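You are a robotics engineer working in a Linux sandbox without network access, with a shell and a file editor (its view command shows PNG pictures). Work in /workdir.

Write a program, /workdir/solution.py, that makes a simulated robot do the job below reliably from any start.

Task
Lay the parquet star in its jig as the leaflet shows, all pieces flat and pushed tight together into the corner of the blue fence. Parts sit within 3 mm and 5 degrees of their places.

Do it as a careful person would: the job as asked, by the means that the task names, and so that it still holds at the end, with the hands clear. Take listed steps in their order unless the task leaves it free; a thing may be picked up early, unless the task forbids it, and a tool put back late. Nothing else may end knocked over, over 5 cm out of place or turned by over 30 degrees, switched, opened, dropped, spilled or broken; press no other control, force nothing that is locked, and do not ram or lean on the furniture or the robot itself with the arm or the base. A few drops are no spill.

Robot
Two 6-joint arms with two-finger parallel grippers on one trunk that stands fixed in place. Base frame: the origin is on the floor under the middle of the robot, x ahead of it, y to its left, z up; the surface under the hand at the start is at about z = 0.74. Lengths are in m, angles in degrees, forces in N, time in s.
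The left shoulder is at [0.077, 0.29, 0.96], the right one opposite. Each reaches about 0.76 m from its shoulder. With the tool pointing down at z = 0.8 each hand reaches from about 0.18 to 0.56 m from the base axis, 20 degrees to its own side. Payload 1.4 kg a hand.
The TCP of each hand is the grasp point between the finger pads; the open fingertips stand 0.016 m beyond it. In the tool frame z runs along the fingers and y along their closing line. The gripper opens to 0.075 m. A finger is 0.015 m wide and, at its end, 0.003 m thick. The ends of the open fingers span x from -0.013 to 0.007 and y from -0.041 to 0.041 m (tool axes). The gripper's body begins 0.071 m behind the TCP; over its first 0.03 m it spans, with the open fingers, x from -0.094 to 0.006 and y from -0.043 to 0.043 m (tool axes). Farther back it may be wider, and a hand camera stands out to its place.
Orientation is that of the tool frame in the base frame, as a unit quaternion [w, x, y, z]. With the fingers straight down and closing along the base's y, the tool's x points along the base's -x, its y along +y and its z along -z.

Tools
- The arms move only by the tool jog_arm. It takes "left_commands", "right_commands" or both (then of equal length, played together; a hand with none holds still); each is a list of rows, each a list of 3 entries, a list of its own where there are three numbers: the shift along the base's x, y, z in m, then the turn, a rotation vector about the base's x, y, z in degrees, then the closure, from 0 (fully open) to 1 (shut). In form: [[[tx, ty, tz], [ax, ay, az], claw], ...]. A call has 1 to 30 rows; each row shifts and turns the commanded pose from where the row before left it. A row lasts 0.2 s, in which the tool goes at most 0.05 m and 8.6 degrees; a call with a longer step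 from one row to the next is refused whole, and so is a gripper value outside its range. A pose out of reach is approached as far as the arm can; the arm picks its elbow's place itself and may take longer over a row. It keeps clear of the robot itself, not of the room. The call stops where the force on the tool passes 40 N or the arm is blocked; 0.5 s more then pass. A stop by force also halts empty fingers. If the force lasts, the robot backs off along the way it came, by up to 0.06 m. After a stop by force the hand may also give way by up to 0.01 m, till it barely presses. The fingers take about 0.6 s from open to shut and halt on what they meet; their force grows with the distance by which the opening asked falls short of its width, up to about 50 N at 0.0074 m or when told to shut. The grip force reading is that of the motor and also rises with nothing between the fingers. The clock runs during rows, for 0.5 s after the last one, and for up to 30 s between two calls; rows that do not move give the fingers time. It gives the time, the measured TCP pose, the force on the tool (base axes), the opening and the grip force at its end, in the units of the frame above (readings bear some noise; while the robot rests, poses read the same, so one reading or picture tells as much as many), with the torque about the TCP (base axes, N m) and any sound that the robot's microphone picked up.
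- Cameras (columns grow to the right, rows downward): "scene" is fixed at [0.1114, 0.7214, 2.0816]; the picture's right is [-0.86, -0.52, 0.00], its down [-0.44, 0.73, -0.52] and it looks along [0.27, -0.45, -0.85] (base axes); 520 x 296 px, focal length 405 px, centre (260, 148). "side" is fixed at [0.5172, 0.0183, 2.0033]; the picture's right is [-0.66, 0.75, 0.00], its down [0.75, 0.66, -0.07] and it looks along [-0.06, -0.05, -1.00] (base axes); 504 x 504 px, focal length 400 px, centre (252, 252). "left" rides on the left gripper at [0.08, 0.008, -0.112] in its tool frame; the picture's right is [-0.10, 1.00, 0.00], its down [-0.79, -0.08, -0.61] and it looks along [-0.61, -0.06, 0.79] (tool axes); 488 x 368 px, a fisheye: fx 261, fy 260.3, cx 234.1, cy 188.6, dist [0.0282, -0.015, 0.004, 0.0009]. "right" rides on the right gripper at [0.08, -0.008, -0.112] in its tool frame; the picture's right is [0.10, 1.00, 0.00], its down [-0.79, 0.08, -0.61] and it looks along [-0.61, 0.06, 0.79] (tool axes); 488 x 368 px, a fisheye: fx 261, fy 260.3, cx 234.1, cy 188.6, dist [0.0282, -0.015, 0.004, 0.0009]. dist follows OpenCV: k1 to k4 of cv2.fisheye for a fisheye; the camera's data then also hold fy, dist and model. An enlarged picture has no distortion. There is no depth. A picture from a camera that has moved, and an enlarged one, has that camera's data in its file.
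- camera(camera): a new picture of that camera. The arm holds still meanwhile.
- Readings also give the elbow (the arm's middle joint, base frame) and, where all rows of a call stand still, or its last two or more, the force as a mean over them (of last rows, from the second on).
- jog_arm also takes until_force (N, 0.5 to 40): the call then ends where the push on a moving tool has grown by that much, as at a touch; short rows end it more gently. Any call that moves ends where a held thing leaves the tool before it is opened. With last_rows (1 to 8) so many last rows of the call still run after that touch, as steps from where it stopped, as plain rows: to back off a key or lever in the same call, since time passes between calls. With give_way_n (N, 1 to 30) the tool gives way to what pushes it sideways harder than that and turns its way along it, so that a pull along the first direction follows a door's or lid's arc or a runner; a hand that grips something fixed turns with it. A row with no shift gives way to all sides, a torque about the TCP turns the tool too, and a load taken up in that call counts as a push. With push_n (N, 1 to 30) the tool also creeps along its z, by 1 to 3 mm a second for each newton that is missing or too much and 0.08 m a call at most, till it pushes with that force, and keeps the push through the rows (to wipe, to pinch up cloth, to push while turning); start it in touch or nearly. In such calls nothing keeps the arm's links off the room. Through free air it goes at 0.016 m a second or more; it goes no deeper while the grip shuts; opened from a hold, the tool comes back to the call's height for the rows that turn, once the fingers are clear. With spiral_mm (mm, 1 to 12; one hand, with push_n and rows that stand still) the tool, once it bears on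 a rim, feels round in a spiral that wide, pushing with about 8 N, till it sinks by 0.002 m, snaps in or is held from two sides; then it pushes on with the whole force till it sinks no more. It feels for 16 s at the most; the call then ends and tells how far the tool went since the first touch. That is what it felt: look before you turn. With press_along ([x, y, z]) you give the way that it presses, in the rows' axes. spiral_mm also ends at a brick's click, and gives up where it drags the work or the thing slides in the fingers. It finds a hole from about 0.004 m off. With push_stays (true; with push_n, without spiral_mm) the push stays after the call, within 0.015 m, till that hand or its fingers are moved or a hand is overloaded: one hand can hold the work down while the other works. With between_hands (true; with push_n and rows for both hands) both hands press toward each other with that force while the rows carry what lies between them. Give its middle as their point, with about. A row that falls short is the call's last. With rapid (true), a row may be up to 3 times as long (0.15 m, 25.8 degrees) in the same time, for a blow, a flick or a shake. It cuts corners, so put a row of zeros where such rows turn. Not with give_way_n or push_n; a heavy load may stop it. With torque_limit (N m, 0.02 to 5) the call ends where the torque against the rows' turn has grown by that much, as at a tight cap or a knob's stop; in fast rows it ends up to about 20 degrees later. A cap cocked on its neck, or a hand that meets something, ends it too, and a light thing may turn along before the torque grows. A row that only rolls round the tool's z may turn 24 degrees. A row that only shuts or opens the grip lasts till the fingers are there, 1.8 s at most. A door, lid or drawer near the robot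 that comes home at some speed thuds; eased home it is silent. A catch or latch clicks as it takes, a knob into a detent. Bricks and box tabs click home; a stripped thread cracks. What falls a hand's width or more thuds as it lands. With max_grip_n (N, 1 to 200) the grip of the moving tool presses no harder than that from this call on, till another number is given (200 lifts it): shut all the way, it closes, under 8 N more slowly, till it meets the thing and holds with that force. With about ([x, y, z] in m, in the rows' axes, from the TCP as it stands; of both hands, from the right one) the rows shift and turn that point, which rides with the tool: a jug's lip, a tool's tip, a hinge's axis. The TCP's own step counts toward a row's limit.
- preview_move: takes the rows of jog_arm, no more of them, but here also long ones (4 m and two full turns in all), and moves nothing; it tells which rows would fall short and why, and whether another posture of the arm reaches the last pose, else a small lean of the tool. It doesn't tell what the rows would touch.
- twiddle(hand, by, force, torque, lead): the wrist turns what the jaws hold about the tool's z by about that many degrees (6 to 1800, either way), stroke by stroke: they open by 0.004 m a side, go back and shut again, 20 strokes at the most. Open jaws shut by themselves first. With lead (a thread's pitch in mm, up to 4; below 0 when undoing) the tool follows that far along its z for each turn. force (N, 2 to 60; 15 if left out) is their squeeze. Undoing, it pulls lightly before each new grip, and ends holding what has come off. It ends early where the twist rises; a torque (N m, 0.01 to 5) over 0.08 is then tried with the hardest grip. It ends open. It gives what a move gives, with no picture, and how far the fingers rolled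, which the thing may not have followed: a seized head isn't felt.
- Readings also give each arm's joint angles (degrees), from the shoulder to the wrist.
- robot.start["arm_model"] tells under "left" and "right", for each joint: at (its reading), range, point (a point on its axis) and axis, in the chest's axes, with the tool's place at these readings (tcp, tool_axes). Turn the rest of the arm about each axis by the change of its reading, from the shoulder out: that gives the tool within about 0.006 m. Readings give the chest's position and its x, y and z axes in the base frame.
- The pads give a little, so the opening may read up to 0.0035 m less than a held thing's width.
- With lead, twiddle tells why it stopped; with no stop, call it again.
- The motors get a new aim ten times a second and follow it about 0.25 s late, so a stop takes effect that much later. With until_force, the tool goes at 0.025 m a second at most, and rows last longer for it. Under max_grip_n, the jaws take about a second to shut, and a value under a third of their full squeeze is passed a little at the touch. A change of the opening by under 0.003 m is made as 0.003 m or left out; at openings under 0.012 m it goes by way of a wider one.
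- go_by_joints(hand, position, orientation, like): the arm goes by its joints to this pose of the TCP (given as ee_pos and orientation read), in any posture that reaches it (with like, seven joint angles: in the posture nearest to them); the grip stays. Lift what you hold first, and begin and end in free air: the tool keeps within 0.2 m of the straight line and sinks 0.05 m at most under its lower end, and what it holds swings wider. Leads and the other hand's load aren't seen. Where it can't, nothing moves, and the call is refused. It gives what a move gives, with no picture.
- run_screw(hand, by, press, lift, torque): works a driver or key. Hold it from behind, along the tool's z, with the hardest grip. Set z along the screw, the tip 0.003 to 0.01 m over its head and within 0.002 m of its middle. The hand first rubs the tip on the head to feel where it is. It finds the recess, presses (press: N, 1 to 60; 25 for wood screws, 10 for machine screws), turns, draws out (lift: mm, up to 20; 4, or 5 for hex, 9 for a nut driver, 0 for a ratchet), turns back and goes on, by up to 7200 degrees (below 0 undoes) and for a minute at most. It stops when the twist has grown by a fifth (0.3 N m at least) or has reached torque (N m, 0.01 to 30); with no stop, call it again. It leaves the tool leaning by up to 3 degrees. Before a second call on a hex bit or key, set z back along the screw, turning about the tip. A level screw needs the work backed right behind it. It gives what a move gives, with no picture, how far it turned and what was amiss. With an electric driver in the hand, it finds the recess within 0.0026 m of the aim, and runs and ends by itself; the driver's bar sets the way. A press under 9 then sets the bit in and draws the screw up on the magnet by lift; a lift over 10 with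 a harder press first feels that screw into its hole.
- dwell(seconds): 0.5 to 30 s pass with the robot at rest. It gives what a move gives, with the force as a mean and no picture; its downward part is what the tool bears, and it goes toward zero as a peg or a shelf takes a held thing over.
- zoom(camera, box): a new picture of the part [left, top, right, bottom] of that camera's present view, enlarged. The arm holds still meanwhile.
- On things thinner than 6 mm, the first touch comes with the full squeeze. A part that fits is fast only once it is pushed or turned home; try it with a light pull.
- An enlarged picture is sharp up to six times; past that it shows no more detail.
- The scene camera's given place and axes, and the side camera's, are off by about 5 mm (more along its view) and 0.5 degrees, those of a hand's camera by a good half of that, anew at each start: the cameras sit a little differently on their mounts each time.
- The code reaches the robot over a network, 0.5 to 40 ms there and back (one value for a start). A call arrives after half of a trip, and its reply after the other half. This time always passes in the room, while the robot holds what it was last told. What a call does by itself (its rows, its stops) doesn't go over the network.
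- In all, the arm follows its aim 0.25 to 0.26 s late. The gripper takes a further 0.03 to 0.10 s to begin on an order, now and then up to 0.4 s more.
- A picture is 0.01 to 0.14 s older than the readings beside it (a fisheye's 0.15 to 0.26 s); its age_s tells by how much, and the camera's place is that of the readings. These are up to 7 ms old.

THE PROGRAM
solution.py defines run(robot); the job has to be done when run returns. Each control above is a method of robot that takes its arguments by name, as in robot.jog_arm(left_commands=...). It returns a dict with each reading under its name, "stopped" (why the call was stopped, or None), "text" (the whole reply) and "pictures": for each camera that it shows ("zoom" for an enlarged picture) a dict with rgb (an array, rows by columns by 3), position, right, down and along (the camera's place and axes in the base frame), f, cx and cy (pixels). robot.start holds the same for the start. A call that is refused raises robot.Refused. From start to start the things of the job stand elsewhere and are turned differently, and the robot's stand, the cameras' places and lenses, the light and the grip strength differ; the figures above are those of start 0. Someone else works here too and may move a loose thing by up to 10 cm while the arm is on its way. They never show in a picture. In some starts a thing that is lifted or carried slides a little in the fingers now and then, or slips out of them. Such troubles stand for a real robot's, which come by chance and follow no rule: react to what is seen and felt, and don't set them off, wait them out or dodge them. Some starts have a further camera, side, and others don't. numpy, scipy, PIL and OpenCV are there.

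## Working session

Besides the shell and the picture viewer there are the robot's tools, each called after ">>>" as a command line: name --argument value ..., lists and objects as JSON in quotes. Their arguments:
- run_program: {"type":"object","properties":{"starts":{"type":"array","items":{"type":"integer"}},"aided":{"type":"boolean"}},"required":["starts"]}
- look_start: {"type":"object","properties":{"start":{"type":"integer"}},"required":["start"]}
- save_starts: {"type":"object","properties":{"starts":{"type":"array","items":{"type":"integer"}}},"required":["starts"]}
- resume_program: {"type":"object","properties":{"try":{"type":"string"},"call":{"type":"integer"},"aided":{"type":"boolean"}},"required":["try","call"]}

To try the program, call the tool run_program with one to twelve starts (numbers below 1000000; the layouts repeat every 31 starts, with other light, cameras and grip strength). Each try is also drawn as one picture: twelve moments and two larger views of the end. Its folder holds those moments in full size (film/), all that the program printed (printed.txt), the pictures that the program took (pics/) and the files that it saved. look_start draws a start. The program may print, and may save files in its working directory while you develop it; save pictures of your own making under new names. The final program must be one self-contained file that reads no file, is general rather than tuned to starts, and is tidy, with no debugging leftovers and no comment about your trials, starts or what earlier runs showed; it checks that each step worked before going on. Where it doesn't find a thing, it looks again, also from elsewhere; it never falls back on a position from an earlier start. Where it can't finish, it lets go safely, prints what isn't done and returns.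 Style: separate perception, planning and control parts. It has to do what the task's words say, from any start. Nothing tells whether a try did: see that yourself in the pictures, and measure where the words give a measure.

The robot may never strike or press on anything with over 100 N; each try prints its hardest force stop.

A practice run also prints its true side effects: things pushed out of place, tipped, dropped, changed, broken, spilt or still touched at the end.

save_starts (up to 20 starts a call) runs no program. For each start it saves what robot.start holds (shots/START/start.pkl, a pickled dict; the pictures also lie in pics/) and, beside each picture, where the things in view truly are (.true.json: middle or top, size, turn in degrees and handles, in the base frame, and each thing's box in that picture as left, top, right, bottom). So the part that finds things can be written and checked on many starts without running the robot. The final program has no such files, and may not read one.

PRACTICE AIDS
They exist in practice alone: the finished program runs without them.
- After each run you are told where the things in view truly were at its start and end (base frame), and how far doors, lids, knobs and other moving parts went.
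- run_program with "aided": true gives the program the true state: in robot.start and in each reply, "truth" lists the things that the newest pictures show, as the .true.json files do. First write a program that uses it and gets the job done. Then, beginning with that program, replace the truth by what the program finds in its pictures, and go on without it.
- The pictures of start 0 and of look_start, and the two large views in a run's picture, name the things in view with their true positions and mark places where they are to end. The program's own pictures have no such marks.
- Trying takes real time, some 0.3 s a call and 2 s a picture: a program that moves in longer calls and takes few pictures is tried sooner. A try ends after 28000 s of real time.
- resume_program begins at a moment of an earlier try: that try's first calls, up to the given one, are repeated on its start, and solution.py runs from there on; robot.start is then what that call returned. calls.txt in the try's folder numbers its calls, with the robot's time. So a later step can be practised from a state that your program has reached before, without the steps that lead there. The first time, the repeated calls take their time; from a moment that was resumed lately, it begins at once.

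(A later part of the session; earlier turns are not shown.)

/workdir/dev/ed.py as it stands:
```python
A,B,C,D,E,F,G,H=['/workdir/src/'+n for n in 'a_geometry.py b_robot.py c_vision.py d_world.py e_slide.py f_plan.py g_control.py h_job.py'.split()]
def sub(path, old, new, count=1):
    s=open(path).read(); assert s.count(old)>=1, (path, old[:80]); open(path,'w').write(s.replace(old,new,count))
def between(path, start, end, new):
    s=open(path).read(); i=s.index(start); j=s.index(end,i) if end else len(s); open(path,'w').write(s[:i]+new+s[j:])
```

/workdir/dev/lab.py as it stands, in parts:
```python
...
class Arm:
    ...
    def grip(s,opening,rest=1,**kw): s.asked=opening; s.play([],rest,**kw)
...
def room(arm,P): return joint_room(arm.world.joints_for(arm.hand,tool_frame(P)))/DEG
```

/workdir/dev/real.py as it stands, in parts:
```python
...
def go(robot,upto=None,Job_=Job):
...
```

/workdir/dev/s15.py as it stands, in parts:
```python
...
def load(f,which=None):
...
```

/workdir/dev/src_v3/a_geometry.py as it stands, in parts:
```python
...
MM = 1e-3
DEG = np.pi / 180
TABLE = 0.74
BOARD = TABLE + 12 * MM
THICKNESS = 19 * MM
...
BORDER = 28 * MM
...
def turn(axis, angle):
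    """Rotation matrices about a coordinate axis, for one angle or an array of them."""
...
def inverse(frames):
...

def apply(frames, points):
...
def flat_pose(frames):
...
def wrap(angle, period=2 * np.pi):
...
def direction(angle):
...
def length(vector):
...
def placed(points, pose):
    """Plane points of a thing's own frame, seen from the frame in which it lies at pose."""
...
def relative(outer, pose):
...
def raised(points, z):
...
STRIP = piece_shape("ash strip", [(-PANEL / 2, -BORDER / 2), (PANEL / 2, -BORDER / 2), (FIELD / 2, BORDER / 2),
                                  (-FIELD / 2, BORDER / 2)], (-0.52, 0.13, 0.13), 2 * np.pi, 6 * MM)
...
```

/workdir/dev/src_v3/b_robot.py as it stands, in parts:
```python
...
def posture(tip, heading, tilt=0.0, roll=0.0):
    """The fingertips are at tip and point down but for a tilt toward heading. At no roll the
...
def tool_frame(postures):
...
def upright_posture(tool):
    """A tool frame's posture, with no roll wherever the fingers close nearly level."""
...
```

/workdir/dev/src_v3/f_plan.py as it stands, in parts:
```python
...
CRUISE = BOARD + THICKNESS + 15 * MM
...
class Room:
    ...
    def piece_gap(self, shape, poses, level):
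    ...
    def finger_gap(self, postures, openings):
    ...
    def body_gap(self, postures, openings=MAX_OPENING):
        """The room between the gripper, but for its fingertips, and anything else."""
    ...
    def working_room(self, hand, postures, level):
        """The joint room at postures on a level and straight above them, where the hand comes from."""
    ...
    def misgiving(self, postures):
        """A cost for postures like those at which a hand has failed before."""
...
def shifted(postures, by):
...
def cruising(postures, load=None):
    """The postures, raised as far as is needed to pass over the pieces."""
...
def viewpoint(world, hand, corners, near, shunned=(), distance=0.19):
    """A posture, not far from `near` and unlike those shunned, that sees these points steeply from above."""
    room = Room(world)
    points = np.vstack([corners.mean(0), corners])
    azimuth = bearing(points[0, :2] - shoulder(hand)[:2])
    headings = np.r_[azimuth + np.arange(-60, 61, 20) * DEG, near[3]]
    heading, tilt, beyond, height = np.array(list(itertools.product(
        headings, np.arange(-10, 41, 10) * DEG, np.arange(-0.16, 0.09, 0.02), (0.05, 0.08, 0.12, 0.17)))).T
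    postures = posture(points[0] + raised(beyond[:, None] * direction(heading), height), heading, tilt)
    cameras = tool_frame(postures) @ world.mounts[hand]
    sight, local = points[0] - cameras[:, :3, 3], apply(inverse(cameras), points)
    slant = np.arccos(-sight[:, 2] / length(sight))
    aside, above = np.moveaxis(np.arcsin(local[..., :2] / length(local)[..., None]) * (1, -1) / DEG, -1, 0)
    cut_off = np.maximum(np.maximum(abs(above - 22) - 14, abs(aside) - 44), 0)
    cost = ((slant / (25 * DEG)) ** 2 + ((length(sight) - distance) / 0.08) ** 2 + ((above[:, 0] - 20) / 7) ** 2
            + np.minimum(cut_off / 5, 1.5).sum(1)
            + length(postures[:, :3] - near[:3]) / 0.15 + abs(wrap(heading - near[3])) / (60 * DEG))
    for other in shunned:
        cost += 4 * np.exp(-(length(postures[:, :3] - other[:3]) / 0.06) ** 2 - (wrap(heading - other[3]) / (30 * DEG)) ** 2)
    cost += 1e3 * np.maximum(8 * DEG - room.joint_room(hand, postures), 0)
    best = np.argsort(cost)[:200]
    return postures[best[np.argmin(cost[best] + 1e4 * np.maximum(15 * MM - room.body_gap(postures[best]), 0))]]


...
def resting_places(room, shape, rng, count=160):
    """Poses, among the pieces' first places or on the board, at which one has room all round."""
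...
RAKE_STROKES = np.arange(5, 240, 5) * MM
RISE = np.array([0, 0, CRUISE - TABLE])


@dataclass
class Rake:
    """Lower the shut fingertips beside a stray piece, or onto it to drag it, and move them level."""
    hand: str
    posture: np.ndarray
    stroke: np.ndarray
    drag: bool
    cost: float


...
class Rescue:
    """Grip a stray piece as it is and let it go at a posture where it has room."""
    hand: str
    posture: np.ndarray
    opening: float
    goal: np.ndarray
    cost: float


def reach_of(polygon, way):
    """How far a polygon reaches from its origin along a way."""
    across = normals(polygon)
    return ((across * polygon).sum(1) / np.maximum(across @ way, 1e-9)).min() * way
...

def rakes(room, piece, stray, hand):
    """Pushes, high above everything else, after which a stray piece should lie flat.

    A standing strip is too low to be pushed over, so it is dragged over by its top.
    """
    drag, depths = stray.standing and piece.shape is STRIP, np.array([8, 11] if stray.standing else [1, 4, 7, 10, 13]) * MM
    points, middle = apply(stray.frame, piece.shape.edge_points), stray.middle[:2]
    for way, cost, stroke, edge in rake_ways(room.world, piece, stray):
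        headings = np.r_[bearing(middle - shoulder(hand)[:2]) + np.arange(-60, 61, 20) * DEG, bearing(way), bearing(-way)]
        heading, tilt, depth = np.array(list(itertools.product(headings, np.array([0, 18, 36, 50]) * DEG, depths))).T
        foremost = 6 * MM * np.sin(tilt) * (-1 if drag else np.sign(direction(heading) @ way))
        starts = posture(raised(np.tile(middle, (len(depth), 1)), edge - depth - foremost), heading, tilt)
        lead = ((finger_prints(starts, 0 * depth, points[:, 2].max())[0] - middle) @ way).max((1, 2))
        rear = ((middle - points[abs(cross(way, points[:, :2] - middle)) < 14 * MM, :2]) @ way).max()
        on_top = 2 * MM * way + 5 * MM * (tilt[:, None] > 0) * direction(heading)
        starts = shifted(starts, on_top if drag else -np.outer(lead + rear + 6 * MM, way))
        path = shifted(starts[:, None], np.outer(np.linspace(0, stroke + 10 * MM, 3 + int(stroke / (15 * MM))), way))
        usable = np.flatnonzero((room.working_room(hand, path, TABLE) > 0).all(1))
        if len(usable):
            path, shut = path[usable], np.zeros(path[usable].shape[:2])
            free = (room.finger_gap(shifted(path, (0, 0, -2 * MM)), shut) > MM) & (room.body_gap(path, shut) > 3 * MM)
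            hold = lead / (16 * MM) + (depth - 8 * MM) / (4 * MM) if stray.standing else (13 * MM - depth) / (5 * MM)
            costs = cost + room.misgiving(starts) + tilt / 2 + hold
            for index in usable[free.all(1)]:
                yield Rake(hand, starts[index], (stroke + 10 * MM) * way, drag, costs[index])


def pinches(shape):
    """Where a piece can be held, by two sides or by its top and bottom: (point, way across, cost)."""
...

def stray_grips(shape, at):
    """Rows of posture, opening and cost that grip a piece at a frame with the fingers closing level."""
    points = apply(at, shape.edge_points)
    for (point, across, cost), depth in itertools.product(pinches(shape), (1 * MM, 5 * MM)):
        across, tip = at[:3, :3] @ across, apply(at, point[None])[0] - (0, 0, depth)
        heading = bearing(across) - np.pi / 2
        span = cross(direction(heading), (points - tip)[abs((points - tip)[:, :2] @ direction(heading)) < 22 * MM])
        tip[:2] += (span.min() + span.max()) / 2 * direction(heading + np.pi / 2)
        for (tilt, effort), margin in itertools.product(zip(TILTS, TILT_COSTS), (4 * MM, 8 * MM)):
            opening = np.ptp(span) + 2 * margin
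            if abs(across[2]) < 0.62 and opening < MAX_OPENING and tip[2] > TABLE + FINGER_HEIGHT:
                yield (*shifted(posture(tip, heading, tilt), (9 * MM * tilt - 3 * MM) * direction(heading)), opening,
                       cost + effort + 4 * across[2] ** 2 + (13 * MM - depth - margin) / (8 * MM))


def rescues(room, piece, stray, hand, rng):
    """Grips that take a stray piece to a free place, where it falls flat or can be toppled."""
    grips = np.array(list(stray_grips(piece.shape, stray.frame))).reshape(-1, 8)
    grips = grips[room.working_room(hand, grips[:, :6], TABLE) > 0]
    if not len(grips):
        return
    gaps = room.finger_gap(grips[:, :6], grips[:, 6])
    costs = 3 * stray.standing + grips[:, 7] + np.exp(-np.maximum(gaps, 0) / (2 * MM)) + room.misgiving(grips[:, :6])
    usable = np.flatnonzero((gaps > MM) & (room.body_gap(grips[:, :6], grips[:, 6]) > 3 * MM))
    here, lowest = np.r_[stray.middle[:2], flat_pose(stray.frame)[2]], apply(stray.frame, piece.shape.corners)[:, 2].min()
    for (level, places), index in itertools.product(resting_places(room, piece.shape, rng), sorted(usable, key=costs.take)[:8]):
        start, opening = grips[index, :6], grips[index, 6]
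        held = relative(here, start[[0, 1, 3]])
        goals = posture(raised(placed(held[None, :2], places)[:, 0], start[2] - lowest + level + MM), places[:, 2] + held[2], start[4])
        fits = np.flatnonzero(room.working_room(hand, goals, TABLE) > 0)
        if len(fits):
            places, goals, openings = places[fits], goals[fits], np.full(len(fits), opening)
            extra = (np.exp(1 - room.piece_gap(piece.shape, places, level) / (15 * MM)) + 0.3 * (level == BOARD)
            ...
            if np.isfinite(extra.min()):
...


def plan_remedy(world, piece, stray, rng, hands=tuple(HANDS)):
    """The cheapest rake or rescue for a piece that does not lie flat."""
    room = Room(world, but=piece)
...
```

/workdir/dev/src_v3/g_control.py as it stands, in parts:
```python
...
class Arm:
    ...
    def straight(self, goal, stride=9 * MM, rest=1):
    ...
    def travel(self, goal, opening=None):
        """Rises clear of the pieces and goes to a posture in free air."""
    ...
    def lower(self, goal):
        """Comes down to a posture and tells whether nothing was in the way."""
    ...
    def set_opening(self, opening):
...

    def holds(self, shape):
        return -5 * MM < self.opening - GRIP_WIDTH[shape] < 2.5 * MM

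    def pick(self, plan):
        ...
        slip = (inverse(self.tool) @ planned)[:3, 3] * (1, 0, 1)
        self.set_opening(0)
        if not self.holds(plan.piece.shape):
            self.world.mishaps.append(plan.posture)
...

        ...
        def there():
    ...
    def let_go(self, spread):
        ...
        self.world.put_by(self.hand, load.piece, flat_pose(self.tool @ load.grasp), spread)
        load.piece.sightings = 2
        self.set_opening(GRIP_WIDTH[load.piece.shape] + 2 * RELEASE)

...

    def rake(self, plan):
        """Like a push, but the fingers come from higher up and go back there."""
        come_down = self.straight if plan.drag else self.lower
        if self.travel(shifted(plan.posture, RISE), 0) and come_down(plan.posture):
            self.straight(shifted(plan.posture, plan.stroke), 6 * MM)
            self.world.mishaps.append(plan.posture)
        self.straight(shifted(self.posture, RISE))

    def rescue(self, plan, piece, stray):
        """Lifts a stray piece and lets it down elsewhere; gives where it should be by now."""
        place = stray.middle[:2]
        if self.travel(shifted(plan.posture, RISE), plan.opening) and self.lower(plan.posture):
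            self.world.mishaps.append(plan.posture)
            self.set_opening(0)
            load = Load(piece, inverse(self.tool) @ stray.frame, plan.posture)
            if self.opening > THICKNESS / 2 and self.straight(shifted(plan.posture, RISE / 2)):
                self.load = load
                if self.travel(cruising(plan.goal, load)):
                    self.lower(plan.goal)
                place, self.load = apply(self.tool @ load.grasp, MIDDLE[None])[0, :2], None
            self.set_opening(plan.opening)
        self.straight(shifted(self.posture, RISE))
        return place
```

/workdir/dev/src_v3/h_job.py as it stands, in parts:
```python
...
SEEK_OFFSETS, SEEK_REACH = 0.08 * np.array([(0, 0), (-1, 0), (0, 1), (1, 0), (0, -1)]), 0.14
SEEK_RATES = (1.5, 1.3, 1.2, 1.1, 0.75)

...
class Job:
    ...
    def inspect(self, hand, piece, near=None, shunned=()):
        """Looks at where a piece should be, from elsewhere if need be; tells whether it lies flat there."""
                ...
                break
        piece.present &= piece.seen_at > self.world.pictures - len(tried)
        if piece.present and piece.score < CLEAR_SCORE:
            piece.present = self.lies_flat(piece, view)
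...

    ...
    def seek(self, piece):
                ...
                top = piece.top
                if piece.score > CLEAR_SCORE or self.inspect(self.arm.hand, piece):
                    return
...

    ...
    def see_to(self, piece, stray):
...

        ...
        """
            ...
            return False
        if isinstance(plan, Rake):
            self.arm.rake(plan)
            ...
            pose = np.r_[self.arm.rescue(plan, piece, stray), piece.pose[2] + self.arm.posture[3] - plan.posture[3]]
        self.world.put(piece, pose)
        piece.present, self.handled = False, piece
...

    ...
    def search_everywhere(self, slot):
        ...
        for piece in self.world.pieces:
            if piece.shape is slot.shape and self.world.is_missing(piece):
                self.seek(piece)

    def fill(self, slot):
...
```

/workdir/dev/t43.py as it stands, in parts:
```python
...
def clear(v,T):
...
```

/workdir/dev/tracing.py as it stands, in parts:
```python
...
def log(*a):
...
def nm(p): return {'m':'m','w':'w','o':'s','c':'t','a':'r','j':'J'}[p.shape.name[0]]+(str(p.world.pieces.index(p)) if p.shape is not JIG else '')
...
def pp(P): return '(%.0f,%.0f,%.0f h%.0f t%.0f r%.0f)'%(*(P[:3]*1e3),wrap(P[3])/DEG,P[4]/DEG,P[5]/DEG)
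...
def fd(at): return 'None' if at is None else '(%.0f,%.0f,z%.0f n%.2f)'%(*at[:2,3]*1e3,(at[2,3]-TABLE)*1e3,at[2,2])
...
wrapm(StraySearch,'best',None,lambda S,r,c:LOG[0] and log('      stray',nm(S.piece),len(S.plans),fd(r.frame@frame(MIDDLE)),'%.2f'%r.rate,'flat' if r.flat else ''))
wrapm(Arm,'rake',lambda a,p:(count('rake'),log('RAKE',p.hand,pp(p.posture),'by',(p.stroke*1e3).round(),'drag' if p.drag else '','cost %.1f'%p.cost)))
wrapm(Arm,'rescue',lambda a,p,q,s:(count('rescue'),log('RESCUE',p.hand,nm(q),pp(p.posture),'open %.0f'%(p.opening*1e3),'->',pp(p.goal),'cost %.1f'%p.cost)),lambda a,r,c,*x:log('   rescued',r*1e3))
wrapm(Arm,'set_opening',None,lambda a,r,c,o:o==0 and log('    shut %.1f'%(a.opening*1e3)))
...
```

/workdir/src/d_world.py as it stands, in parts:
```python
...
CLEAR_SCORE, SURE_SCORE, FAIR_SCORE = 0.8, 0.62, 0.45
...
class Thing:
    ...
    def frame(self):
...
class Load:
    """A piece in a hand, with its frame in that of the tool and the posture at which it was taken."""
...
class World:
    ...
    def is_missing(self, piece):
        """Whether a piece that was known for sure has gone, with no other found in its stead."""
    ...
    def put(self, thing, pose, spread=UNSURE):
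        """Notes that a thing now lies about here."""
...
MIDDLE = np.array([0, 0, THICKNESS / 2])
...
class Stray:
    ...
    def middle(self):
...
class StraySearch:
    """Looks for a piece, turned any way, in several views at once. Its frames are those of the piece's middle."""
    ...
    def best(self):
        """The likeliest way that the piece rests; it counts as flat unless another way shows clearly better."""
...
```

```bash
cd /workdir/dev; cat > /tmp/e4.py <<'E'
from ed import *
sub(F,'''RISE = np.array([0, 0, CRUISE - TABLE])
''','''RISE = np.array([0, 0, CRUISE - TABLE])
ROLL_OVER, ROLL_RETREAT = 52 * DEG, 30 * MM
''')
sub(F,'''    """Lower the shut fingertips beside a stray piece, or onto it to drag it, and move them level."""
    hand: str
    posture: np.ndarray
    stroke: np.ndarray
    drag: bool
''','''    """Lower the shut fingertips beside a stray piece and move them level."""
    hand: str
    posture: np.ndarray
    stroke: np.ndarray
''')
sub(F,'''    """Grip a stray piece as it is and let it go at a posture where it has room."""
    hand: str
    posture: np.ndarray
    opening: float
    goal: np.ndarray
    cost: float
''','''    """Grip a stray piece as it is and let it go at a posture where it has room.

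    A standing strip is rolled most of the way down first, and the fingers then slip out from under it.
    """
    hand: str
    posture: np.ndarray
    opening: float
    goal: np.ndarray
    rolls: bool
    cost: float
''')
between(F,'def rakes(room, piece, stray, hand):','    points, middle = apply(stray.frame','''def rakes(room, piece, stray, hand):
    """Pushes, high above everything else, after which a stray piece should lie flat.

    They do little for one that seems flat already, and a standing strip is too low to be pushed over.
    """
    depths = np.array([8, 11] if stray.standing else [1, 4, 7, 10, 13]) * MM
    doubt = 3 * stray.flat + (piece.shape is STRIP) * (1.5 + 8 * stray.standing)
''')
sub(F,"(-1 if drag else np.sign(direction(heading) @ way))","np.sign(direction(heading) @ way)")
sub(F,'''        on_top = 2 * MM * way + 5 * MM * (tilt[:, None] > 0) * direction(heading)
        starts = shifted(starts, on_top if drag else -np.outer(lead + rear + 6 * MM, way))
''','''        starts = shifted(starts, -np.outer(lead + rear + 6 * MM, way))
''')
sub(F,"costs = cost + room.misgiving(starts) + tilt / 2 + hold","costs = cost + doubt + room.misgiving(starts) + tilt / 2 + hold")
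sub(F,"(stroke + 10 * MM) * way, drag, costs[index])","(stroke + 10 * MM) * way, costs[index])")
sub(F,'def stray_grips(shape, at):','def stray_grips(shape, at, depths):')
sub(F,'itertools.product(pinches(shape), (1 * MM, 5 * MM))','itertools.product(pinches(shape), depths)')
sub(F,'(4 * MM, 8 * MM)):','(4 * MM, 9 * MM)):')
between(F,'def rescues(room','def plan_remedy(','''def release_postures(shape, stray, start, roll, places, level):
    """The postures that set a stray piece, gripped at start and rolled about its length, down at these places."""
    rolled = stray.frame @ frame(MIDDLE, turn(0, roll)) @ frame(-MIDDLE)
    end = upright_posture(rolled @ inverse(stray.frame) @ tool_frame(start))
    held = relative(np.r_[stray.middle[:2], flat_pose(rolled)[2]], end[[0, 1, 3]])
    height = end[2] - apply(rolled, shape.corners)[:, 2].min() + level + MM
    return posture(raised(placed(held[None, :2], places)[:, 0], height), places[:, 2] + held[2], *end[4:])


def retreated(postures):
    return shifted(postures, -ROLL_RETREAT * direction(postures[..., 3]))


def rescues(room, piece, stray, hand, rng):
    """Grips that take a stray piece to a free place, where it falls flat or can be toppled."""
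    rolls = piece.shape is STRIP and bool(stray.standing)
    grips = np.array(list(stray_grips(piece.shape, stray.frame, [-MM] if rolls else [MM, 5 * MM]))).reshape(-1, 8)
    grips = grips[room.working_room(hand, grips[:, :6], TABLE) > 0]
    if not len(grips):
        return
    gaps = room.finger_gap(grips[:, :6], grips[:, 6])
    costs = 3 * stray.standing + grips[:, 7] + np.exp(-np.maximum(gaps, 0) / (2 * MM)) + room.misgiving(grips[:, :6])
    usable = np.flatnonzero((gaps > MM) & (room.body_gap(grips[:, :6], grips[:, 6]) > 3 * MM))
    for (level, places), index, roll in itertools.product(
            resting_places(room, piece.shape, rng), sorted(usable, key=costs.take)[:8], (ROLL_OVER, -ROLL_OVER) if rolls else [0]):
        start, opening = grips[index, :6], grips[index, 6]
        goals = release_postures(piece.shape, stray, start, roll, places, level)
        ends = np.stack([goals, retreated(goals)] if rolls else [goals])
        fits = np.flatnonzero((room.working_room(hand, ends, TABLE) > 0).all(0))
        if len(fits):
            places, ends = places[fits], ends[:, fits]
            openings = np.full(ends.shape[:2], BORDER if rolls else opening)
            extra = (np.exp(1 - room.piece_gap(piece.shape, places, level) / (15 * MM)) + 0.3 * (level == BOARD)
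                     + length(places[:, :2] - stray.middle[:2]) / 0.6 + length(places[:, :2] - (0.35, 0)) / 0.6)
            extra[np.minimum(room.finger_gap(ends, openings), room.body_gap(ends, openings)).min(0) < 3 * MM] = np.inf
            if np.isfinite(extra.min()):
                yield Rescue(hand, start, opening, ends[0, extra.argmin()], rolls, costs[index] + extra.min() - 0.8)


''')
sub(F,'''        cost += 4 * np.exp(-(length(postures[:, :3] - other[:3]) / 0.06) ** 2 - (wrap(heading - other[3]) / (30 * DEG)) ** 2)
''','''        cost += 4 * np.exp(-(length((cameras - tool_frame(other) @ world.mounts[hand])[:, :3, 3]) / 0.07) ** 2)
''')
sub(G,'''    def holds(self, shape):''','''    def grip(self, piece):
        """Shuts the fingers and tells whether they met anything; their opening shows which way up a strip is."""
        self.set_opening(0)
        met = self.opening > THICKNESS / 2
        if met and piece.shape is STRIP:
            piece.felt_standing = bool(self.opening < (THICKNESS + BORDER) / 2 - MM)
        return met

    def holds(self, shape):''')
sub(G,'''        self.set_opening(0)
        if not self.holds(plan.piece.shape):''','''        if not (self.grip(plan.piece) and self.holds(plan.piece.shape)):''')
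sub(G,'''        load.piece.sightings = 2
''','''        load.piece.sightings, load.piece.felt_standing, load.piece.seen_to = 2, None, []
''')
between(G,'    def rake(self, plan):',None,'''    def rake(self, plan):
        """Like a push, but the fingers come from higher up and go back there."""
        if self.travel(shifted(plan.posture, RISE), 0) and self.lower(plan.posture):
            self.straight(shifted(plan.posture, plan.stroke), 6 * MM)
            self.world.mishaps.append(plan.posture)
        self.straight(shifted(self.posture, RISE))

    def rescue(self, plan, piece, stray):
        """Lifts a stray piece and lets it down elsewhere; gives the frame at which it was left."""
        at = stray.frame
        if self.travel(shifted(plan.posture, RISE), plan.opening) and self.lower(plan.posture):
            self.world.mishaps.append(plan.posture)
            if self.grip(piece) and bool(piece.felt_standing) == plan.rolls:
                self.load = Load(piece, inverse(self.tool) @ at, plan.posture)
                at = self.set_down(plan)
            else:
                self.set_opening(plan.opening)
        self.straight(shifted(self.posture, RISE))
        return at

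    def set_down(self, plan):
        """Takes a rescued piece to its place and lets it go; gives its frame at that moment."""
        if self.straight(shifted(plan.posture, RISE / 2)) and self.travel(cruising(plan.goal, self.load)):
            self.lower(plan.goal)
        at, self.load.piece.felt_standing, self.load = self.tool @ self.load.grasp, None, None
        self.set_opening(BORDER if plan.rolls else plan.opening)
        if plan.rolls:
            self.straight(retreated(self.posture), 6 * MM)
        return at
''')
sub(H,'SEEK_RATES = (1.5, 1.3, 1.2, 1.1, 0.75)','SEEK_RATES = (1.5, 1.3, 1.2, 1.05, 0.8)')
sub(H,'''        piece.present &= piece.seen_at > self.world.pictures - len(tried)
''','''        piece.present &= piece.seen_at > self.world.pictures - len(tried) and not piece.felt_standing
''')
sub(H,"if piece.score > CLEAR_SCORE or self.inspect(self.arm.hand, piece):","if piece.score > CLEAR_SCORE and not piece.felt_standing or self.inspect(self.arm.hand, piece):")
between(H,'        if isinstance(plan, Rake):','        self.world.put(piece, pose)','''        piece.seen_to.append(piece.outline)
        if isinstance(plan, Rake):
            self.arm.rake(plan)
            pose, piece.felt_standing = np.r_[stray.middle[:2] + 0.8 * plan.stroke, piece.pose[2]], None
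        else:
            pose = flat_pose(self.arm.rescue(plan, piece, stray) @ frame(MIDDLE))
''')
sub(H,'''            if piece.shape is slot.shape and self.world.is_missing(piece):
''','''            if piece.shape is slot.shape and self.world.is_missing(piece):
                piece.seen_to.clear()
''')
sub('/workdir/dev/tracing.py',"'drag' if p.drag else '','cost","'cost")
sub('/workdir/dev/tracing.py',"'->',pp(p.goal),'cost %.1f'%p.cost)),lambda a,r,c,*x:log('   rescued',r*1e3))","'->',pp(p.goal),'ROLL'*p.rolls,'cost %.1f'%p.cost)),lambda a,r,c,*x:log('   rescued',fd(r@frame(MIDDLE))))")
E
python - < /tmp/e4.py; cat > s18.py <<'E'
from s15 import *
def ds(p):
    if p is None: return 'None'
    if isinstance(p,Rake): return 'RAKE %s %s by %s %.1f'%(p.hand[0],pp(p.posture),(p.stroke*1e3).round(),p.cost)
    return 'RESCUE %s %s o%.0f -> %s %s %.1f'%(p.hand[0],pp(p.posture),p.opening*1e3,pp(p.goal),'ROLL'*p.rolls,p.cost)
for i,(run,ns,idx,c,W,vs) in load(sys.argv[1],list(map(int,sys.argv[2:]))):
    p=W.pieces[idx]; st=StraySearch(W,vs,p,c,.14).best(); t=time.time(); W.mishaps=[]
    print(i,nm(p),'%s %.2f %s'%(fd(st.frame@frame(MIDDLE)),st.rate,'FLAT'*st.flat),ds(plan_remedy(W,p,st,np.random.default_rng(0))),'%.1fs'%(time.time()-t),flush=True)
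E
python s18.py /tmp/ep3.pkl 0 1 2 5 7 9 14 15 21 24 27 34 40 45 51 54 55
```

```text
0 r11 (553,-373,z9 n1.00) 1.30 FLAT RAKE r (516,-438,746 h-68 t0 r0) by [ 8. 13.] 4.6 1.1s
1 r11 (550,-389,z15 n0.01) 1.59  RESCUE r (550,-384,763 h84 t12 r0) o37 -> (428,-169,775 h1 t53 r80) ROLL 4.4 0.3s
2 r11 (421,-142,z26 n0.00) 1.65  RESCUE r (420,-141,767 h-57 t12 r0) o37 -> (403,-112,770 h-41 t53 r-81) ROLL 3.6 0.5s
5 r3 (460,-33,z32 n-0.01) 1.38  RESCUE r (459,-34,773 h35 t12 r0) o37 -> (429,-145,776 h5 t53 r79) ROLL 3.8 0.7s
7 r3 (372,-98,z27 n0.11) 1.54  RESCUE l (373,-97,768 h-143 t12 r0) o40 -> (401,-126,769 h-53 t53 r81) ROLL 3.7 0.6s
9 r3 (425,75,z9 n1.00) 1.25 FLAT RESCUE l (424,75,748 h-2 t12 r0) o46 -> (418,75,750 h-5 t12 r0)  0.2 1.6s
14 r3 (423,111,z14 n0.04) 1.22  RESCUE l (416,110,762 h13 t12 r0) o38 -> (326,113,762 h-91 t53 r-81) ROLL 3.9 0.7s
15 r12 (569,-281,z17 n1.00) 1.03  RESCUE r (568,-280,752 h-55 t12 r0) o47 -> (438,-117,765 h41 t12 r-0)  0.2 1.2s
21 r13 (619,-390,z15 n-0.00) 0.96  RAKE r (598,-393,757 h-49 t36 r0) by [44.  7.] 11.0 0.1s
24 r2 (633,316,z15 n-0.01) 1.28  RESCUE l (634,318,756 h63 t35 r0) o37 -> (562,188,758 h44 t60 r66) ROLL 4.4 0.3s
27 r2 (597,134,z15 n0.06) 1.13  RESCUE l (597,134,756 h11 t24 r0) o39 -> (561,188,758 h57 t56 r72) ROLL 4.0 0.3s
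34 r2 (613,131,z15 n-0.01) 1.45  RESCUE l (613,131,756 h11 t24 r0) o37 -> (563,176,759 h-7 t56 r-73) ROLL 3.9 0.3s
40 r3 (396,-129,z15 n0.09) 1.34  RESCUE r (393,-128,756 h-6 t0 r0) o39 -> (351,-170,758 h64 t52 r90) ROLL 3.5 0.4s
45 r12 (536,-450,z16 n0.05) 1.39  RESCUE r (536,-451,757 h81 t12 r0) o38 -> (400,-127,771 h-23 t53 r-80) ROLL 4.1 0.3s
51 r12 (564,-284,z17 n1.00) 1.13  RESCUE r (564,-283,752 h-55 t12 r0) o47 -> (438,-116,766 h41 t12 r-0)  0.2 1.1s
54 r2 (398,-42,z42 n1.00) 1.39  RESCUE r (398,-43,777 h90 t12 r0) o47 -> (318,133,747 h47 t12 r-0)  -0.2 2.0s
55 r2 (315,-52,z21 n0.26) 1.29  RESCUE l (315,-51,762 h-82 t12 r0) o44 -> (353,151,763 h-75 t53 r-80) ROLL 3.9 0.4s
```

```bash
cd /workdir/dev; cat >> butter.py <<'E'
class Twice(set):
    def __init__(s): s.n={}
    def __contains__(s,k): return sum(s.n.values())>=4 or s.n.get(k,0)>=2
    def add(s,k): s.n[k]=s.n.get(k,0)+1
def go3(robot,tilted=.6):
    global RNG,DROPPED
    RNG=np.random.default_rng(int(robot.start['pictures']['left']['rgb'].sum())%100000); P[0]=1; TILTED[0]=tilted; DROPPED=Twice(); h_job.STEPS_PER_SLOT=30; go(robot,upto=2)
E
cat > ../solution.py <<'E'
import sys; sys.path[:0]=['/workdir/dev','/workdir/src']
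import butter
def run(robot): butter.go3(robot)
E
```

```text
(no output)
```

>>> run_program --starts '[102,104,106,109]'

```text
start 102: the program ran to its end; ended at 537 s after 216 calls; force stops 0; side effects: none; picture: runs/038_start102/film.png
truly, at the start (base frame, m): maple diamond middle [0.217, 0.041, 0.749], turned 65.0 degrees; walnut diamond middle [0.23, -0.316, 0.749], turned -93.0 degrees; maple diamond middle [0.429, 0.18, 0.749], turned -120.0 degrees; walnut diamond middle [0.398, -0.38, 0.749], turned -180.0 degrees; maple diamond middle [0.349, -0.474, 0.749], turned 33.0 degrees; walnut diamond middle [0.269, 0.375, 0.749], turned -2.0 degrees; maple diamond middle [0.439, -0.474, 0.749], turned 90.0 degrees; walnut diamond middle [0.348, 0.272, 0.749], turned -90.0 degrees; oak square middle [0.241, -0.062, 0.749], turned 175.0 degrees; cherry triangle middle [0.45, 0.281, 0.749], turned -164.0 degrees; ash border strip middle [0.527, 0.217, 0.749], turned -91.0 degrees; oak square middle [0.344, -0.302, 0.749], turned -100.0 degrees; cherry triangle middle [0.316, -0.61, 0.749], turned 128.0 degrees; ash border strip middle [0.507, -0.418, 0.749], turned -95.0 degrees; oak square middle [0.257, 0.21, 0.749], turned 59.0 degrees; cherry triangle middle [0.44, 0.378, 0.749], turned -47.0 degrees
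truly, at the end (base frame, m): maple diamond middle [0.217, 0.041, 0.749], turned 65.0 degrees; walnut diamond middle [0.23, -0.316, 0.749], turned -93.0 degrees; maple diamond middle [0.429, 0.18, 0.749], turned -120.0 degrees; walnut diamond middle [0.398, -0.38, 0.749], turned -180.0 degrees; maple diamond middle [0.349, -0.474, 0.749], turned 33.0 degrees; walnut diamond middle [0.269, 0.375, 0.749], turned -2.0 degrees; maple diamond middle [0.439, -0.474, 0.749], turned 90.0 degrees; walnut diamond middle [0.348, 0.272, 0.749], turned -90.0 degrees; oak square middle [0.241, -0.062, 0.749], turned 175.0 degrees; cherry triangle middle [0.45, 0.281, 0.749], turned -164.0 degrees; ash border strip middle [0.421, 0.008, 0.761], turned 180.0 degrees; oak square middle [0.344, -0.302, 0.749], turned -100.0 degrees; cherry triangle middle [0.316, -0.61, 0.749], turned 128.0 degrees; ash border strip middle [0.528, -0.1, 0.761], turned 90.0 degrees; oak square middle [0.257, 0.21, 0.749], turned 59.0 degrees; cherry triangle middle [0.44, 0.378, 0.749], turned -47.0 degrees
DONE {'search': 1, 'carry': 6, 'butter': 4, 'seek': 4, 'rescue': 2, 'push': 3} cpu 63 max err 0.4

start 104: the program ran to its end; ended at 712 s after 286 calls; force stops 0; side effects: none; picture: runs/038_start104/film.png
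truly, at the start (base frame, m): maple diamond middle [0.403, 0.166, 0.749], turned -154.0 degrees; walnut diamond middle [0.287, -0.291, 0.749], turned 100.0 degrees; maple diamond middle [0.289, 0.075, 0.749], turned -67.0 degrees; walnut diamond middle [0.29, -0.154, 0.749], turned -98.0 degrees; maple diamond middle [0.29, -0.414, 0.749], turned -95.0 degrees; walnut diamond middle [0.264, 0.353, 0.749], turned -129.0 degrees; maple diamond middle [0.393, -0.353, 0.749], turned -78.0 degrees; walnut diamond middle [0.43, 0.293, 0.749], turned -12.0 degrees; oak square middle [0.478, 0.421, 0.749], turned 139.0 degrees; cherry triangle middle [0.648, 0.343, 0.749], turned 163.0 degrees; ash border strip middle [0.564, 0.244, 0.749], turned -85.0 degrees; oak square middle [0.48, -0.254, 0.749], turned -98.0 degrees; cherry triangle middle [0.562, -0.526, 0.749], turned 171.0 degrees; ash border strip middle [0.564, -0.342, 0.749], turned -89.0 degrees; oak square middle [0.291, 0.193, 0.749], turned -162.0 degrees; cherry triangle middle [0.367, 0.451, 0.749], turned -59.0 degrees
truly, at the end (base frame, m): maple diamond middle [0.403, 0.166, 0.749], turned -154.0 degrees; walnut diamond middle [0.287, -0.291, 0.749], turned 100.0 degrees; maple diamond middle [0.289, 0.075, 0.749], turned -67.0 degrees; walnut diamond middle [0.29, -0.154, 0.749], turned -98.0 degrees; maple diamond middle [0.29, -0.414, 0.749], turned -95.0 degrees; walnut diamond middle [0.264, 0.353, 0.749], turned -129.0 degrees; maple diamond middle [0.393, -0.353, 0.749], turned -78.0 degrees; walnut diamond middle [0.43, 0.293, 0.749], turned -12.0 degrees; oak square middle [0.478, 0.421, 0.749], turned 139.0 degrees; cherry triangle middle [0.648, 0.343, 0.749], turned 163.0 degrees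; ash border strip middle [0.471, 0.058, 0.761], turned -180.0 degrees; oak square middle [0.48, -0.254, 0.749], turned -98.0 degrees; cherry triangle middle [0.562, -0.526, 0.749], turned 171.0 degrees; ash border strip middle [0.578, -0.051, 0.761], turned 90.0 degrees; oak square middle [0.291, 0.193, 0.749], turned -162.0 degrees; cherry triangle middle [0.367, 0.451, 0.749], turned -59.0 degrees
DONE {'search': 1, 'carry': 6, 'butter': 4, 'seek': 7, 'rescue': 4, 'push': 4} cpu 139 max err 0.4

start 106: the program ran to its end; ended at 575 s after 232 calls; force stops 0; side effects: none; picture: runs/038_start106/film.png
truly, at the start (base frame, m): maple diamond middle [0.268, 0.165, 0.749], turned -52.0 degrees; walnut diamond middle [0.294, -0.115, 0.749], turned -119.0 degrees; maple diamond middle [0.359, 0.273, 0.749], turned -91.0 degrees; walnut diamond middle [0.432, -0.146, 0.749], turned 8.0 degrees; maple diamond middle [0.354, -0.245, 0.749], turned 52.0 degrees; walnut diamond middle [0.426, 0.51, 0.749], turned 88.0 degrees; maple diamond middle [0.382, -0.409, 0.749], turned -101.0 degrees; walnut diamond middle [0.311, 0.411, 0.749], turned -96.0 degrees; oak square middle [0.483, 0.245, 0.749], turned -98.0 degrees; cherry triangle middle [0.439, 0.419, 0.749], turned -1.0 degrees; ash border strip middle [0.568, 0.35, 0.749], turned -89.0 degrees; oak square middle [0.717, -0.279, 0.749], turned 117.0 degrees; cherry triangle middle [0.489, -0.348, 0.749], turned 161.0 degrees; ash border strip middle [0.575, -0.278, 0.749], turned -88.0 degrees; oak square middle [0.487, 0.338, 0.749], turned -176.0 degrees; cherry triangle middle [0.545, 0.546, 0.749], turned 92.0 degrees
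truly, at the end (base frame, m): maple diamond middle [0.268, 0.165, 0.749], turned -52.0 degrees; walnut diamond middle [0.294, -0.115, 0.749], turned -119.0 degrees; maple diamond middle [0.359, 0.273, 0.749], turned -91.0 degrees; walnut diamond middle [0.432, -0.146, 0.749], turned 8.0 degrees; maple diamond middle [0.354, -0.245, 0.749], turned 52.0 degrees; walnut diamond middle [0.426, 0.51, 0.749], turned 88.0 degrees; maple diamond middle [0.382, -0.409, 0.749], turned -101.0 degrees; walnut diamond middle [0.311, 0.411, 0.749], turned -96.0 degrees; oak square middle [0.483, 0.245, 0.749], turned -98.0 degrees; cherry triangle middle [0.439, 0.419, 0.749], turned -1.0 degrees; ash border strip middle [0.578, 0.05, 0.761], turned 90.0 degrees; oak square middle [0.717, -0.279, 0.749], turned 117.0 degrees; cherry triangle middle [0.489, -0.348, 0.749], turned 161.0 degrees; ash border strip middle [0.471, 0.158, 0.761], turned 180.0 degrees; oak square middle [0.487, 0.338, 0.749], turned -176.0 degrees; cherry triangle middle [0.545, 0.546, 0.749], turned 92.0 degrees
DONE {'carry': 6, 'butter': 4, 'seek': 6, 'rake': 1, 'rescue': 3, 'push': 3} cpu 94 max err 1.1

start 109: the program ran to its end; ended at 533 s after 218 calls; force stops 0; side effects: none; picture: runs/038_start109/film.png
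truly, at the start (base frame, m): maple diamond middle [0.288, 0.273, 0.749], turned 29.0 degrees; walnut diamond middle [0.324, -0.171, 0.749], turned 88.0 degrees; maple diamond middle [0.394, 0.269, 0.749], turned -71.0 degrees; walnut diamond middle [0.399, -0.205, 0.749], turned -85.0 degrees; maple diamond middle [0.389, -0.464, 0.749], turned -107.0 degrees; walnut diamond middle [0.598, 0.567, 0.749], turned 57.0 degrees; maple diamond middle [0.48, -0.444, 0.749], turned 104.0 degrees; walnut diamond middle [0.362, 0.39, 0.749], turned -115.0 degrees; oak square middle [0.484, 0.269, 0.749], turned -104.0 degrees; cherry triangle middle [0.474, 0.464, 0.749], turned 63.0 degrees; ash border strip middle [0.57, 0.376, 0.749], turned -87.0 degrees; oak square middle [0.476, -0.168, 0.749], turned -167.0 degrees; cherry triangle middle [0.753, -0.223, 0.749], turned -61.0 degrees; ash border strip middle [0.565, -0.255, 0.749], turned -90.0 degrees; oak square middle [0.485, 0.354, 0.749], turned -110.0 degrees; cherry triangle middle [0.385, 0.573, 0.749], turned -22.0 degrees
truly, at the end (base frame, m): maple diamond middle [0.288, 0.273, 0.749], turned 29.0 degrees; walnut diamond middle [0.324, -0.171, 0.749], turned 88.0 degrees; maple diamond middle [0.394, 0.269, 0.749], turned -71.0 degrees; walnut diamond middle [0.399, -0.205, 0.749], turned -85.0 degrees; maple diamond middle [0.389, -0.464, 0.749], turned -107.0 degrees; walnut diamond middle [0.598, 0.567, 0.749], turned 57.0 degrees; maple diamond middle [0.48, -0.444, 0.749], turned 104.0 degrees; walnut diamond middle [0.362, 0.39, 0.749], turned -115.0 degrees; oak square middle [0.484, 0.268, 0.749], turned -104.0 degrees; cherry triangle middle [0.474, 0.464, 0.749], turned 63.0 degrees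; ash border strip middle [0.578, 0.051, 0.761], turned 90.0 degrees; oak square middle [0.476, -0.168, 0.749], turned -167.0 degrees; cherry triangle middle [0.753, -0.223, 0.749], turned -61.0 degrees; ash border strip middle [0.471, 0.158, 0.761], turned -180.0 degrees; oak square middle [0.485, 0.354, 0.749], turned -110.0 degrees; cherry triangle middle [0.385, 0.573, 0.749], turned -22.0 degrees
DONE {'carry': 7, 'butter': 4, 'seek': 6, 'rescue': 3, 'push': 2} cpu 77 max err 0.6
```

```bash
cd /workdir/runs; for s in 102 104 106 109; do echo == $s; grep -E 'BUTTER|RAKE|RESCUE|NOTFLAT|STOPPED|shut [1-9]|lower False|picked False|UNFIN|sought|stray r[0-9]+ 2' 038_start$s/log.txt | cut -c1-130; done
```

```text
== 102
  99     shut 27.0
 105 BUTTER tilted r12 (527,-368,823 h-8 t70 r90)
 118     shut 26.7
 125 BUTTER tilted r12 (526,-131,823 h20 t70 r90)
 143       stray r12 2 (526,-133,z30 n1.00) 1.30 
 159       stray r12 2 (526,-133,z29 n1.00) 1.41 
 160 RESCUE right r12 (526,-132,764 h-38 t12 r0) open 47 -> (416,-111,765 h-45 t12 r-0)  cost 0.0
 164     shut 27.0
 168    sought False (417,-112,-45)
 171    sought True (415,-115,-45)
 174     shut 26.7
 203     shut 27.0
 205 BUTTER level r3 (515,119,792 h58 t12 r0)
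 213     shut 26.7
 218 BUTTER tilted r3 (506,118,823 h-22 t70 r90)
 239       stray r3 2 (521,128,z17 n0.19) 1.29 
 252       stray r3 2 (521,127,z19 n0.07) 1.45 
 253 RESCUE left r3 (521,126,760 h55 t12 r0) open 39 -> (545,194,762 h-27 t53 r79) ROLL cost 3.6
 256     shut 18.0
 265    sought False (543,195,-102)
 268    sought True (541,192,-100)
 271     shut 27.0
== 104
  82     shut 26.9
  88 BUTTER tilted r11 (576,-292,825 h1 t70 r90)
 108       stray r11 2 (573,-277,z18 n1.00) 1.07 
 134       stray r11 2 (573,-275,z17 n1.00) 1.19 
 135 RESCUE right r11 (572,-274,752 h-62 t12 r0) open 47 -> (438,-102,765 h-28 t12 r-0)  cost 0.2
 138     shut 26.9
 141    STOPPED stopped in row 12 (right hand): the held thing left the tool; the commanded pose is now the measured one
 142    sought False (479,-139,-37)
 149    sought True (526,-188,-46)
 151     shut 26.9
 156 BUTTER tilted r11 (532,-182,825 h14 t70 r90)
 168     shut 26.9
 201     shut 26.9
 206 BUTTER tilted r1 (577,207,825 h-10 t70 r90)
 221     shut 26.9
 223 BUTTER level r1 (473,-21,794 h-66 t24 r0)
 243       stray r1 2 (473,-18,z27 n1.00) 1.35 
 257       stray r1 2 (472,-18,z28 n1.00) 1.43 
 258 RESCUE right r1 (472,-19,763 h118 t12 r0) open 46 -> (422,-52,763 h16 t12 r-0)  cost -0.1
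 262     shut 26.9
 269    sought False (422,-53,-163)
 272    sought True (419,-52,-161)
 275     shut 26.9
 301       stray r1 2 (476,40,z29 n0.43) 1.39 
 306 NOTFLAT r1
 317       stray r1 2 (473,40,z29 n-0.43) 1.42 
 322 NOTFLAT r1
 328       stray r1 2 (476,41,z33 n-0.33) 1.30 
 340       stray r1 2 (472,41,z30 n-0.41) 1.37 
 340 RESCUE left r1 (471,41,771 h-2 t12 r0) open 47 -> (406,-104,772 h-15 t53 r81) ROLL cost 4.5
 344     shut 26.5
 345    sought False (472,41,-2)
 355       stray r1 2 (472,40,z29 n0.50) 1.27 
 361 NOTFLAT r1
 366       stray r1 2 (481,37,z21 n1.00) 1.13 flat
 376       stray r1 2 (478,42,z31 n0.50) 1.32 
 381 NOTFLAT r1
 394       stray r1 2 (474,40,z29 n0.50) 1.29 
 398 NOTFLAT r1
 409       stray r1 2 (472,39,z32 n0.51) 1.19 
 410 RESCUE left r1 (452,41,773 h-3 t12 r0) open 49 -> (397,-91,775 h-97 t12 r0)  cost 1.8
 414    sought False (472,39,176)
 416    sought True (479,28,-177)
== 106
  50     shut 26.9
  56 BUTTER tilted r2 (535,198,823 h-12 t70 r90)
  74       stray r2 2 (619,222,z27 n0.10) 1.09 
  93       stray r2 2 (629,223,z14 n-0.00) 1.38 
 106       stray r2 2 (626,227,z16 n0.01) 1.40 
 106 RAKE left (651,230,766 h-67 t50 r0) by [-45.  -5.] cost 17.1
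 111    sought False (590,224,96)
 119       stray r2 2 (612,208,z27 n0.55) 1.22 
 131       stray r2 2 (613,216,z18 n0.51) 1.35 
 132 RESCUE left r2 (614,213,753 h-63 t35 r0) open 49 -> (411,38,767 h26 t35 r0)  cost 1.6
 135     shut 18.4
 136    sought False (613,216,116)
 144       stray r2 2 (611,222,z23 n-0.48) 1.20 
 158       stray r2 2 (610,221,z14 n0.00) 1.23 
 158 RESCUE left r2 (607,226,762 h-64 t24 r0) open 37 -> (401,39,774 h-26 t56 r-72) ROLL cost 4.4
 161     shut 18.0
 167    sought False (406,42,-145)
 170    sought True (398,47,-145)
 173     shut 26.9
 179 BUTTER tilted r2 (416,46,823 h-36 t70 r90)
 194     shut 26.9
 203 BUTTER tilted r15 (536,31,825 h35 t70 r90)
 220       stray r15 2 (552,67,z37 n1.00) 1.13 
 244       stray r15 2 (552,68,z36 n1.00) 1.27 
 245 RESCUE left r15 (553,67,771 h-51 t24 r0) open 46 -> (352,55,764 h58 t24 r0)  cost 0.6
 249     shut 26.9
 255    sought False (355,57,57)
 265       stray r15 2 (353,57,z21 n1.00) 1.55 flat
 267    sought True (353,58,54)
 271     shut 26.9
 272 BUTTER level r15 (354,55,795 h-126 t35 r0)
 280     shut 26.9
 312     shut 26.9
== 109
  49     shut 27.1
  51 BUTTER level r3 (553,307,796 h52 t35 r0)
  60     shut 27.1
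  64 BUTTER level r3 (560,72,796 h-74 t35 r0)
  74       stray r3 2 (535,64,z27 n0.03) 1.43 
  80 NOTFLAT r3
  91       stray r3 2 (536,59,z27 n-0.01) 1.46 
  91 RESCUE left r3 (536,59,768 h-74 t24 r0) open 37 -> (409,23,771 h-96 t56 r-72) ROLL cost 3.7
  94     shut 18.3
  99    sought False (408,23,145)
 103    sought True (403,28,145)
 105     shut 27.1
 134     shut 26.7
 136 BUTTER level r12 (555,-81,796 h52 t35 r0)
 154       stray r12 2 (549,-85,z37 n1.00) 1.12 
 179       stray r12 2 (548,-86,z38 n0.99) 1.14 
 180 RESCUE right r12 (549,-85,773 h60 t24 r0) open 48 -> (398,-15,767 h-28 t24 r-0)  cost 0.1
 183     shut 26.9
 188    sought False (396,-14,153)
 190    sought True (393,-12,160)
 199     shut 26.9
 204 BUTTER tilted r12 (431,81,823 h-31 t70 r90)
 224       stray r12 2 (437,78,z30 n-0.29) 1.40 
 232       stray r12 2 (434,71,z29 n0.45) 1.54 
 233 RESCUE left r12 (433,70,770 h57 t12 r0) open 48 -> (372,8,771 h-2 t53 r81) ROLL cost 4.3
 236     shut 18.3
 244    sought False (372,5,103)
 247    sought True (373,5,-78)
 257     shut 26.7
 263     lower False [ 2.37 -0.3   8.36] F [-2.6 -2.4  9.4]
 267     lower False [ 2.84 -1.55  8.3 ] F [-2.8 -4.3  8.8]
 279     shut 26.7
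 285     lower False [ 4.18 -1.68 10.47] F [-1.2  1.1 11.2]
```

```bash
cd /workdir/runs; awk '$1>=272 && $1<=325' 038_start104/log.txt | cut -c1-170; echo; awk '$1>=245' 038_start109/log.txt | cut -c1-170
```

```text
 272       pic 53 r tip [ 1.26  0.74 -1.17] seen 6 0.81 J0.79 FOUND r1(419,-52,-161)
 272    sought True (419,-52,-161)
 272 CARRY right r1 (419,-52,-161) (418,-52,758 h19 t12 r0) open 46 -> (-145,-26,-180) final cost 2.3
 274     lower True [-2.07 -0.35  2.02] F [ 0.8 -0.8  1.7]
 275     shut 26.9
 275     picked True 26.9
 277       pic 54 r tip [-1.21 -0.76 -0.98] seen 3 0.77  held 0.88 [-0.56  0.03 -1.64] -0.5
 278     lower True [-0.47 -0.74  1.86] F [0.2 0.5 3. ]
 282       pic 55 r tip [-1.14  1.42 -0.12] seen 7 0.82 J0.81 
 282    carried True off [0.35 0.03] 0.2
 289       pic 56 l tip [ 0.23  1.13 -0.43] seen 5 0.75 J0.63 
 289 PUSH left r1 (457,27,178) (351,14,759 h-38 t15 r0) open 0 by [46. 12.] gain 25.2 expect (481,38,177)
 291     lower True [-0.53 -0.65  0.18] F [-0.5 -0.1  1.7]
 292     stroke lag [-9.18 -2.53  0.  ] F [-6.2  2.1  2.4]
 295       pic 57 l tip [-0.34 -2.6  -0.51] seen 3 0.77 J0.78 
 296       stray r1 1 (474,40,z29 n-0.41) 1.41 
 299       pic 58 l tip [ 0.18  0.28 -1.04] seen 4 0.75 J0.69 
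 301       stray r1 2 (476,40,z29 n0.43) 1.39 
 304       pic 59 l tip [1.23 1.65 0.48] seen 6 0.64 J0.54 
 306       stray r1 3 (480,39,z28 n0.38) 1.30 
 306 NOTFLAT r1
 306    pushed (481,38,178) miss [0.53 0.21] 0.2 | 
 306 SEEK r1 (481,38,178)
 309       pic 60 l tip [-0.61 -1.74 -0.17] seen 6 0.68 J0.58 FOUND r1(480,38,177)
 312       pic 61 l tip [0.66 1.68 0.31] seen 4 0.73 J0.71 
 313       stray r1 1 (476,41,z32 n-0.44) 1.41 
 316       pic 62 l tip [0.29 0.05 0.12] seen 5 0.69 J0.73 
 317       stray r1 2 (473,40,z29 n-0.43) 1.42 
 320       pic 63 l tip [-1.2  -1.55 -1.02] seen 6 0.68 J0.59 
 322       stray r1 3 (472,40,z29 n-0.43) 1.39 
 322 NOTFLAT r1
 323       stray r1 1 (489,49,z47 n0.46) 1.39 

 247       pic 48 l tip [-1.74 -1.72  0.36] seen 10 0.78 J0.79 FOUND r12(373,5,-78)
 247    sought True (373,5,-78)
 254       pic 49 r tip [ 2.35 -0.48 -0.71] seen 5 0.81  
 254 CARRY right r12 (373,4,-78) (372,6,760 h102 t35 r0) open 46 -> (-145,-29,-180) final cost 3.0
 256     lower True [ 1.18 -0.38  1.8 ] F [0.2 0.3 1.8]
 257     shut 26.7
 257     picked True 26.7
 261       pic 50 r tip [-1.92 -1.36  0.99] seen 5 0.75  held 0.55 [-0.88  0.22 -8.45] 5.6
 263     lower False [ 2.37 -0.3   8.36] F [-2.6 -2.4  9.4]
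 265       pic 51 r tip [-1.81  0.05 -0.54] seen 5 0.67  held 0.55 [ 1.42  0.44 -1.58] 5.9
 267     lower False [ 2.84 -1.55  8.3 ] F [-2.8 -4.3  8.8]
 272     lower True [0.23 3.62 3.29] F [-0.2 -0.2  2.5]
 276       pic 52 r tip [ 2.19  1.93 -1.55] seen 5 0.82  r12 moved 4
 276    carried False off [ -75.19 -138.69] 102.7
 276 CARRY right r12 (371,5,-77) (375,-10,760 h103 t35 r0) open 46 -> (-145,-26,-180) final cost 3.4
 278     lower True [ 0.99 -0.5   1.12] F [-0.4  0.5  2.3]
 279     shut 26.7
 279     picked True 26.7
 284       pic 53 r tip [ 0.66 -3.1   1.29] seen 5 0.76  held 0.59 [-4.31  0.23 -4.6 ] 6.2
 285     lower False [ 4.18 -1.68 10.47] F [-1.2  1.1 11.2]
 287       pic 54 r tip [-2.64  0.78 -0.24] seen 5 0.66  held 0.58 [ 9.77 -0.64  2.31] -0.4
 288     lower True [2.72 1.13 4.39] F [-2.8 -3.4  3.2]
 291       pic 55 r tip [1.6  3.39 0.52] seen 7 0.80 J0.78 r12 moved 4
 291    carried True off [4.54 4.09] 1.0
 292 PUSH right r12 (451,151,-179) (340,137,761 h83 t34 r0) open 0 by [38. 13.] gain 19.8 expect (470,159,-180)
 293     lower True [ 1.57 -1.11  2.2 ] F [ 0.2 -0.2  1.9]
 294     stroke lag [-4.1  -3.75 -1.57] F [-4.9 -5.9  1.1]
 297       pic 56 r tip [-0.14  0.69 -1.01] seen 7 0.80 J0.86 
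 297    pushed (470,159,-180) miss [-0.01 -0.3 ] 0.2 | 
 297 REVIEW 
 297 ===== B
 297 DONE {'carry': 7, 'butter': 4, 'seek': 6, 'rescue': 3, 'push': 2} cpu 77
 297 A(0.0,-0.6,-0.0) B(-0.4,-0.3,0.1)
```

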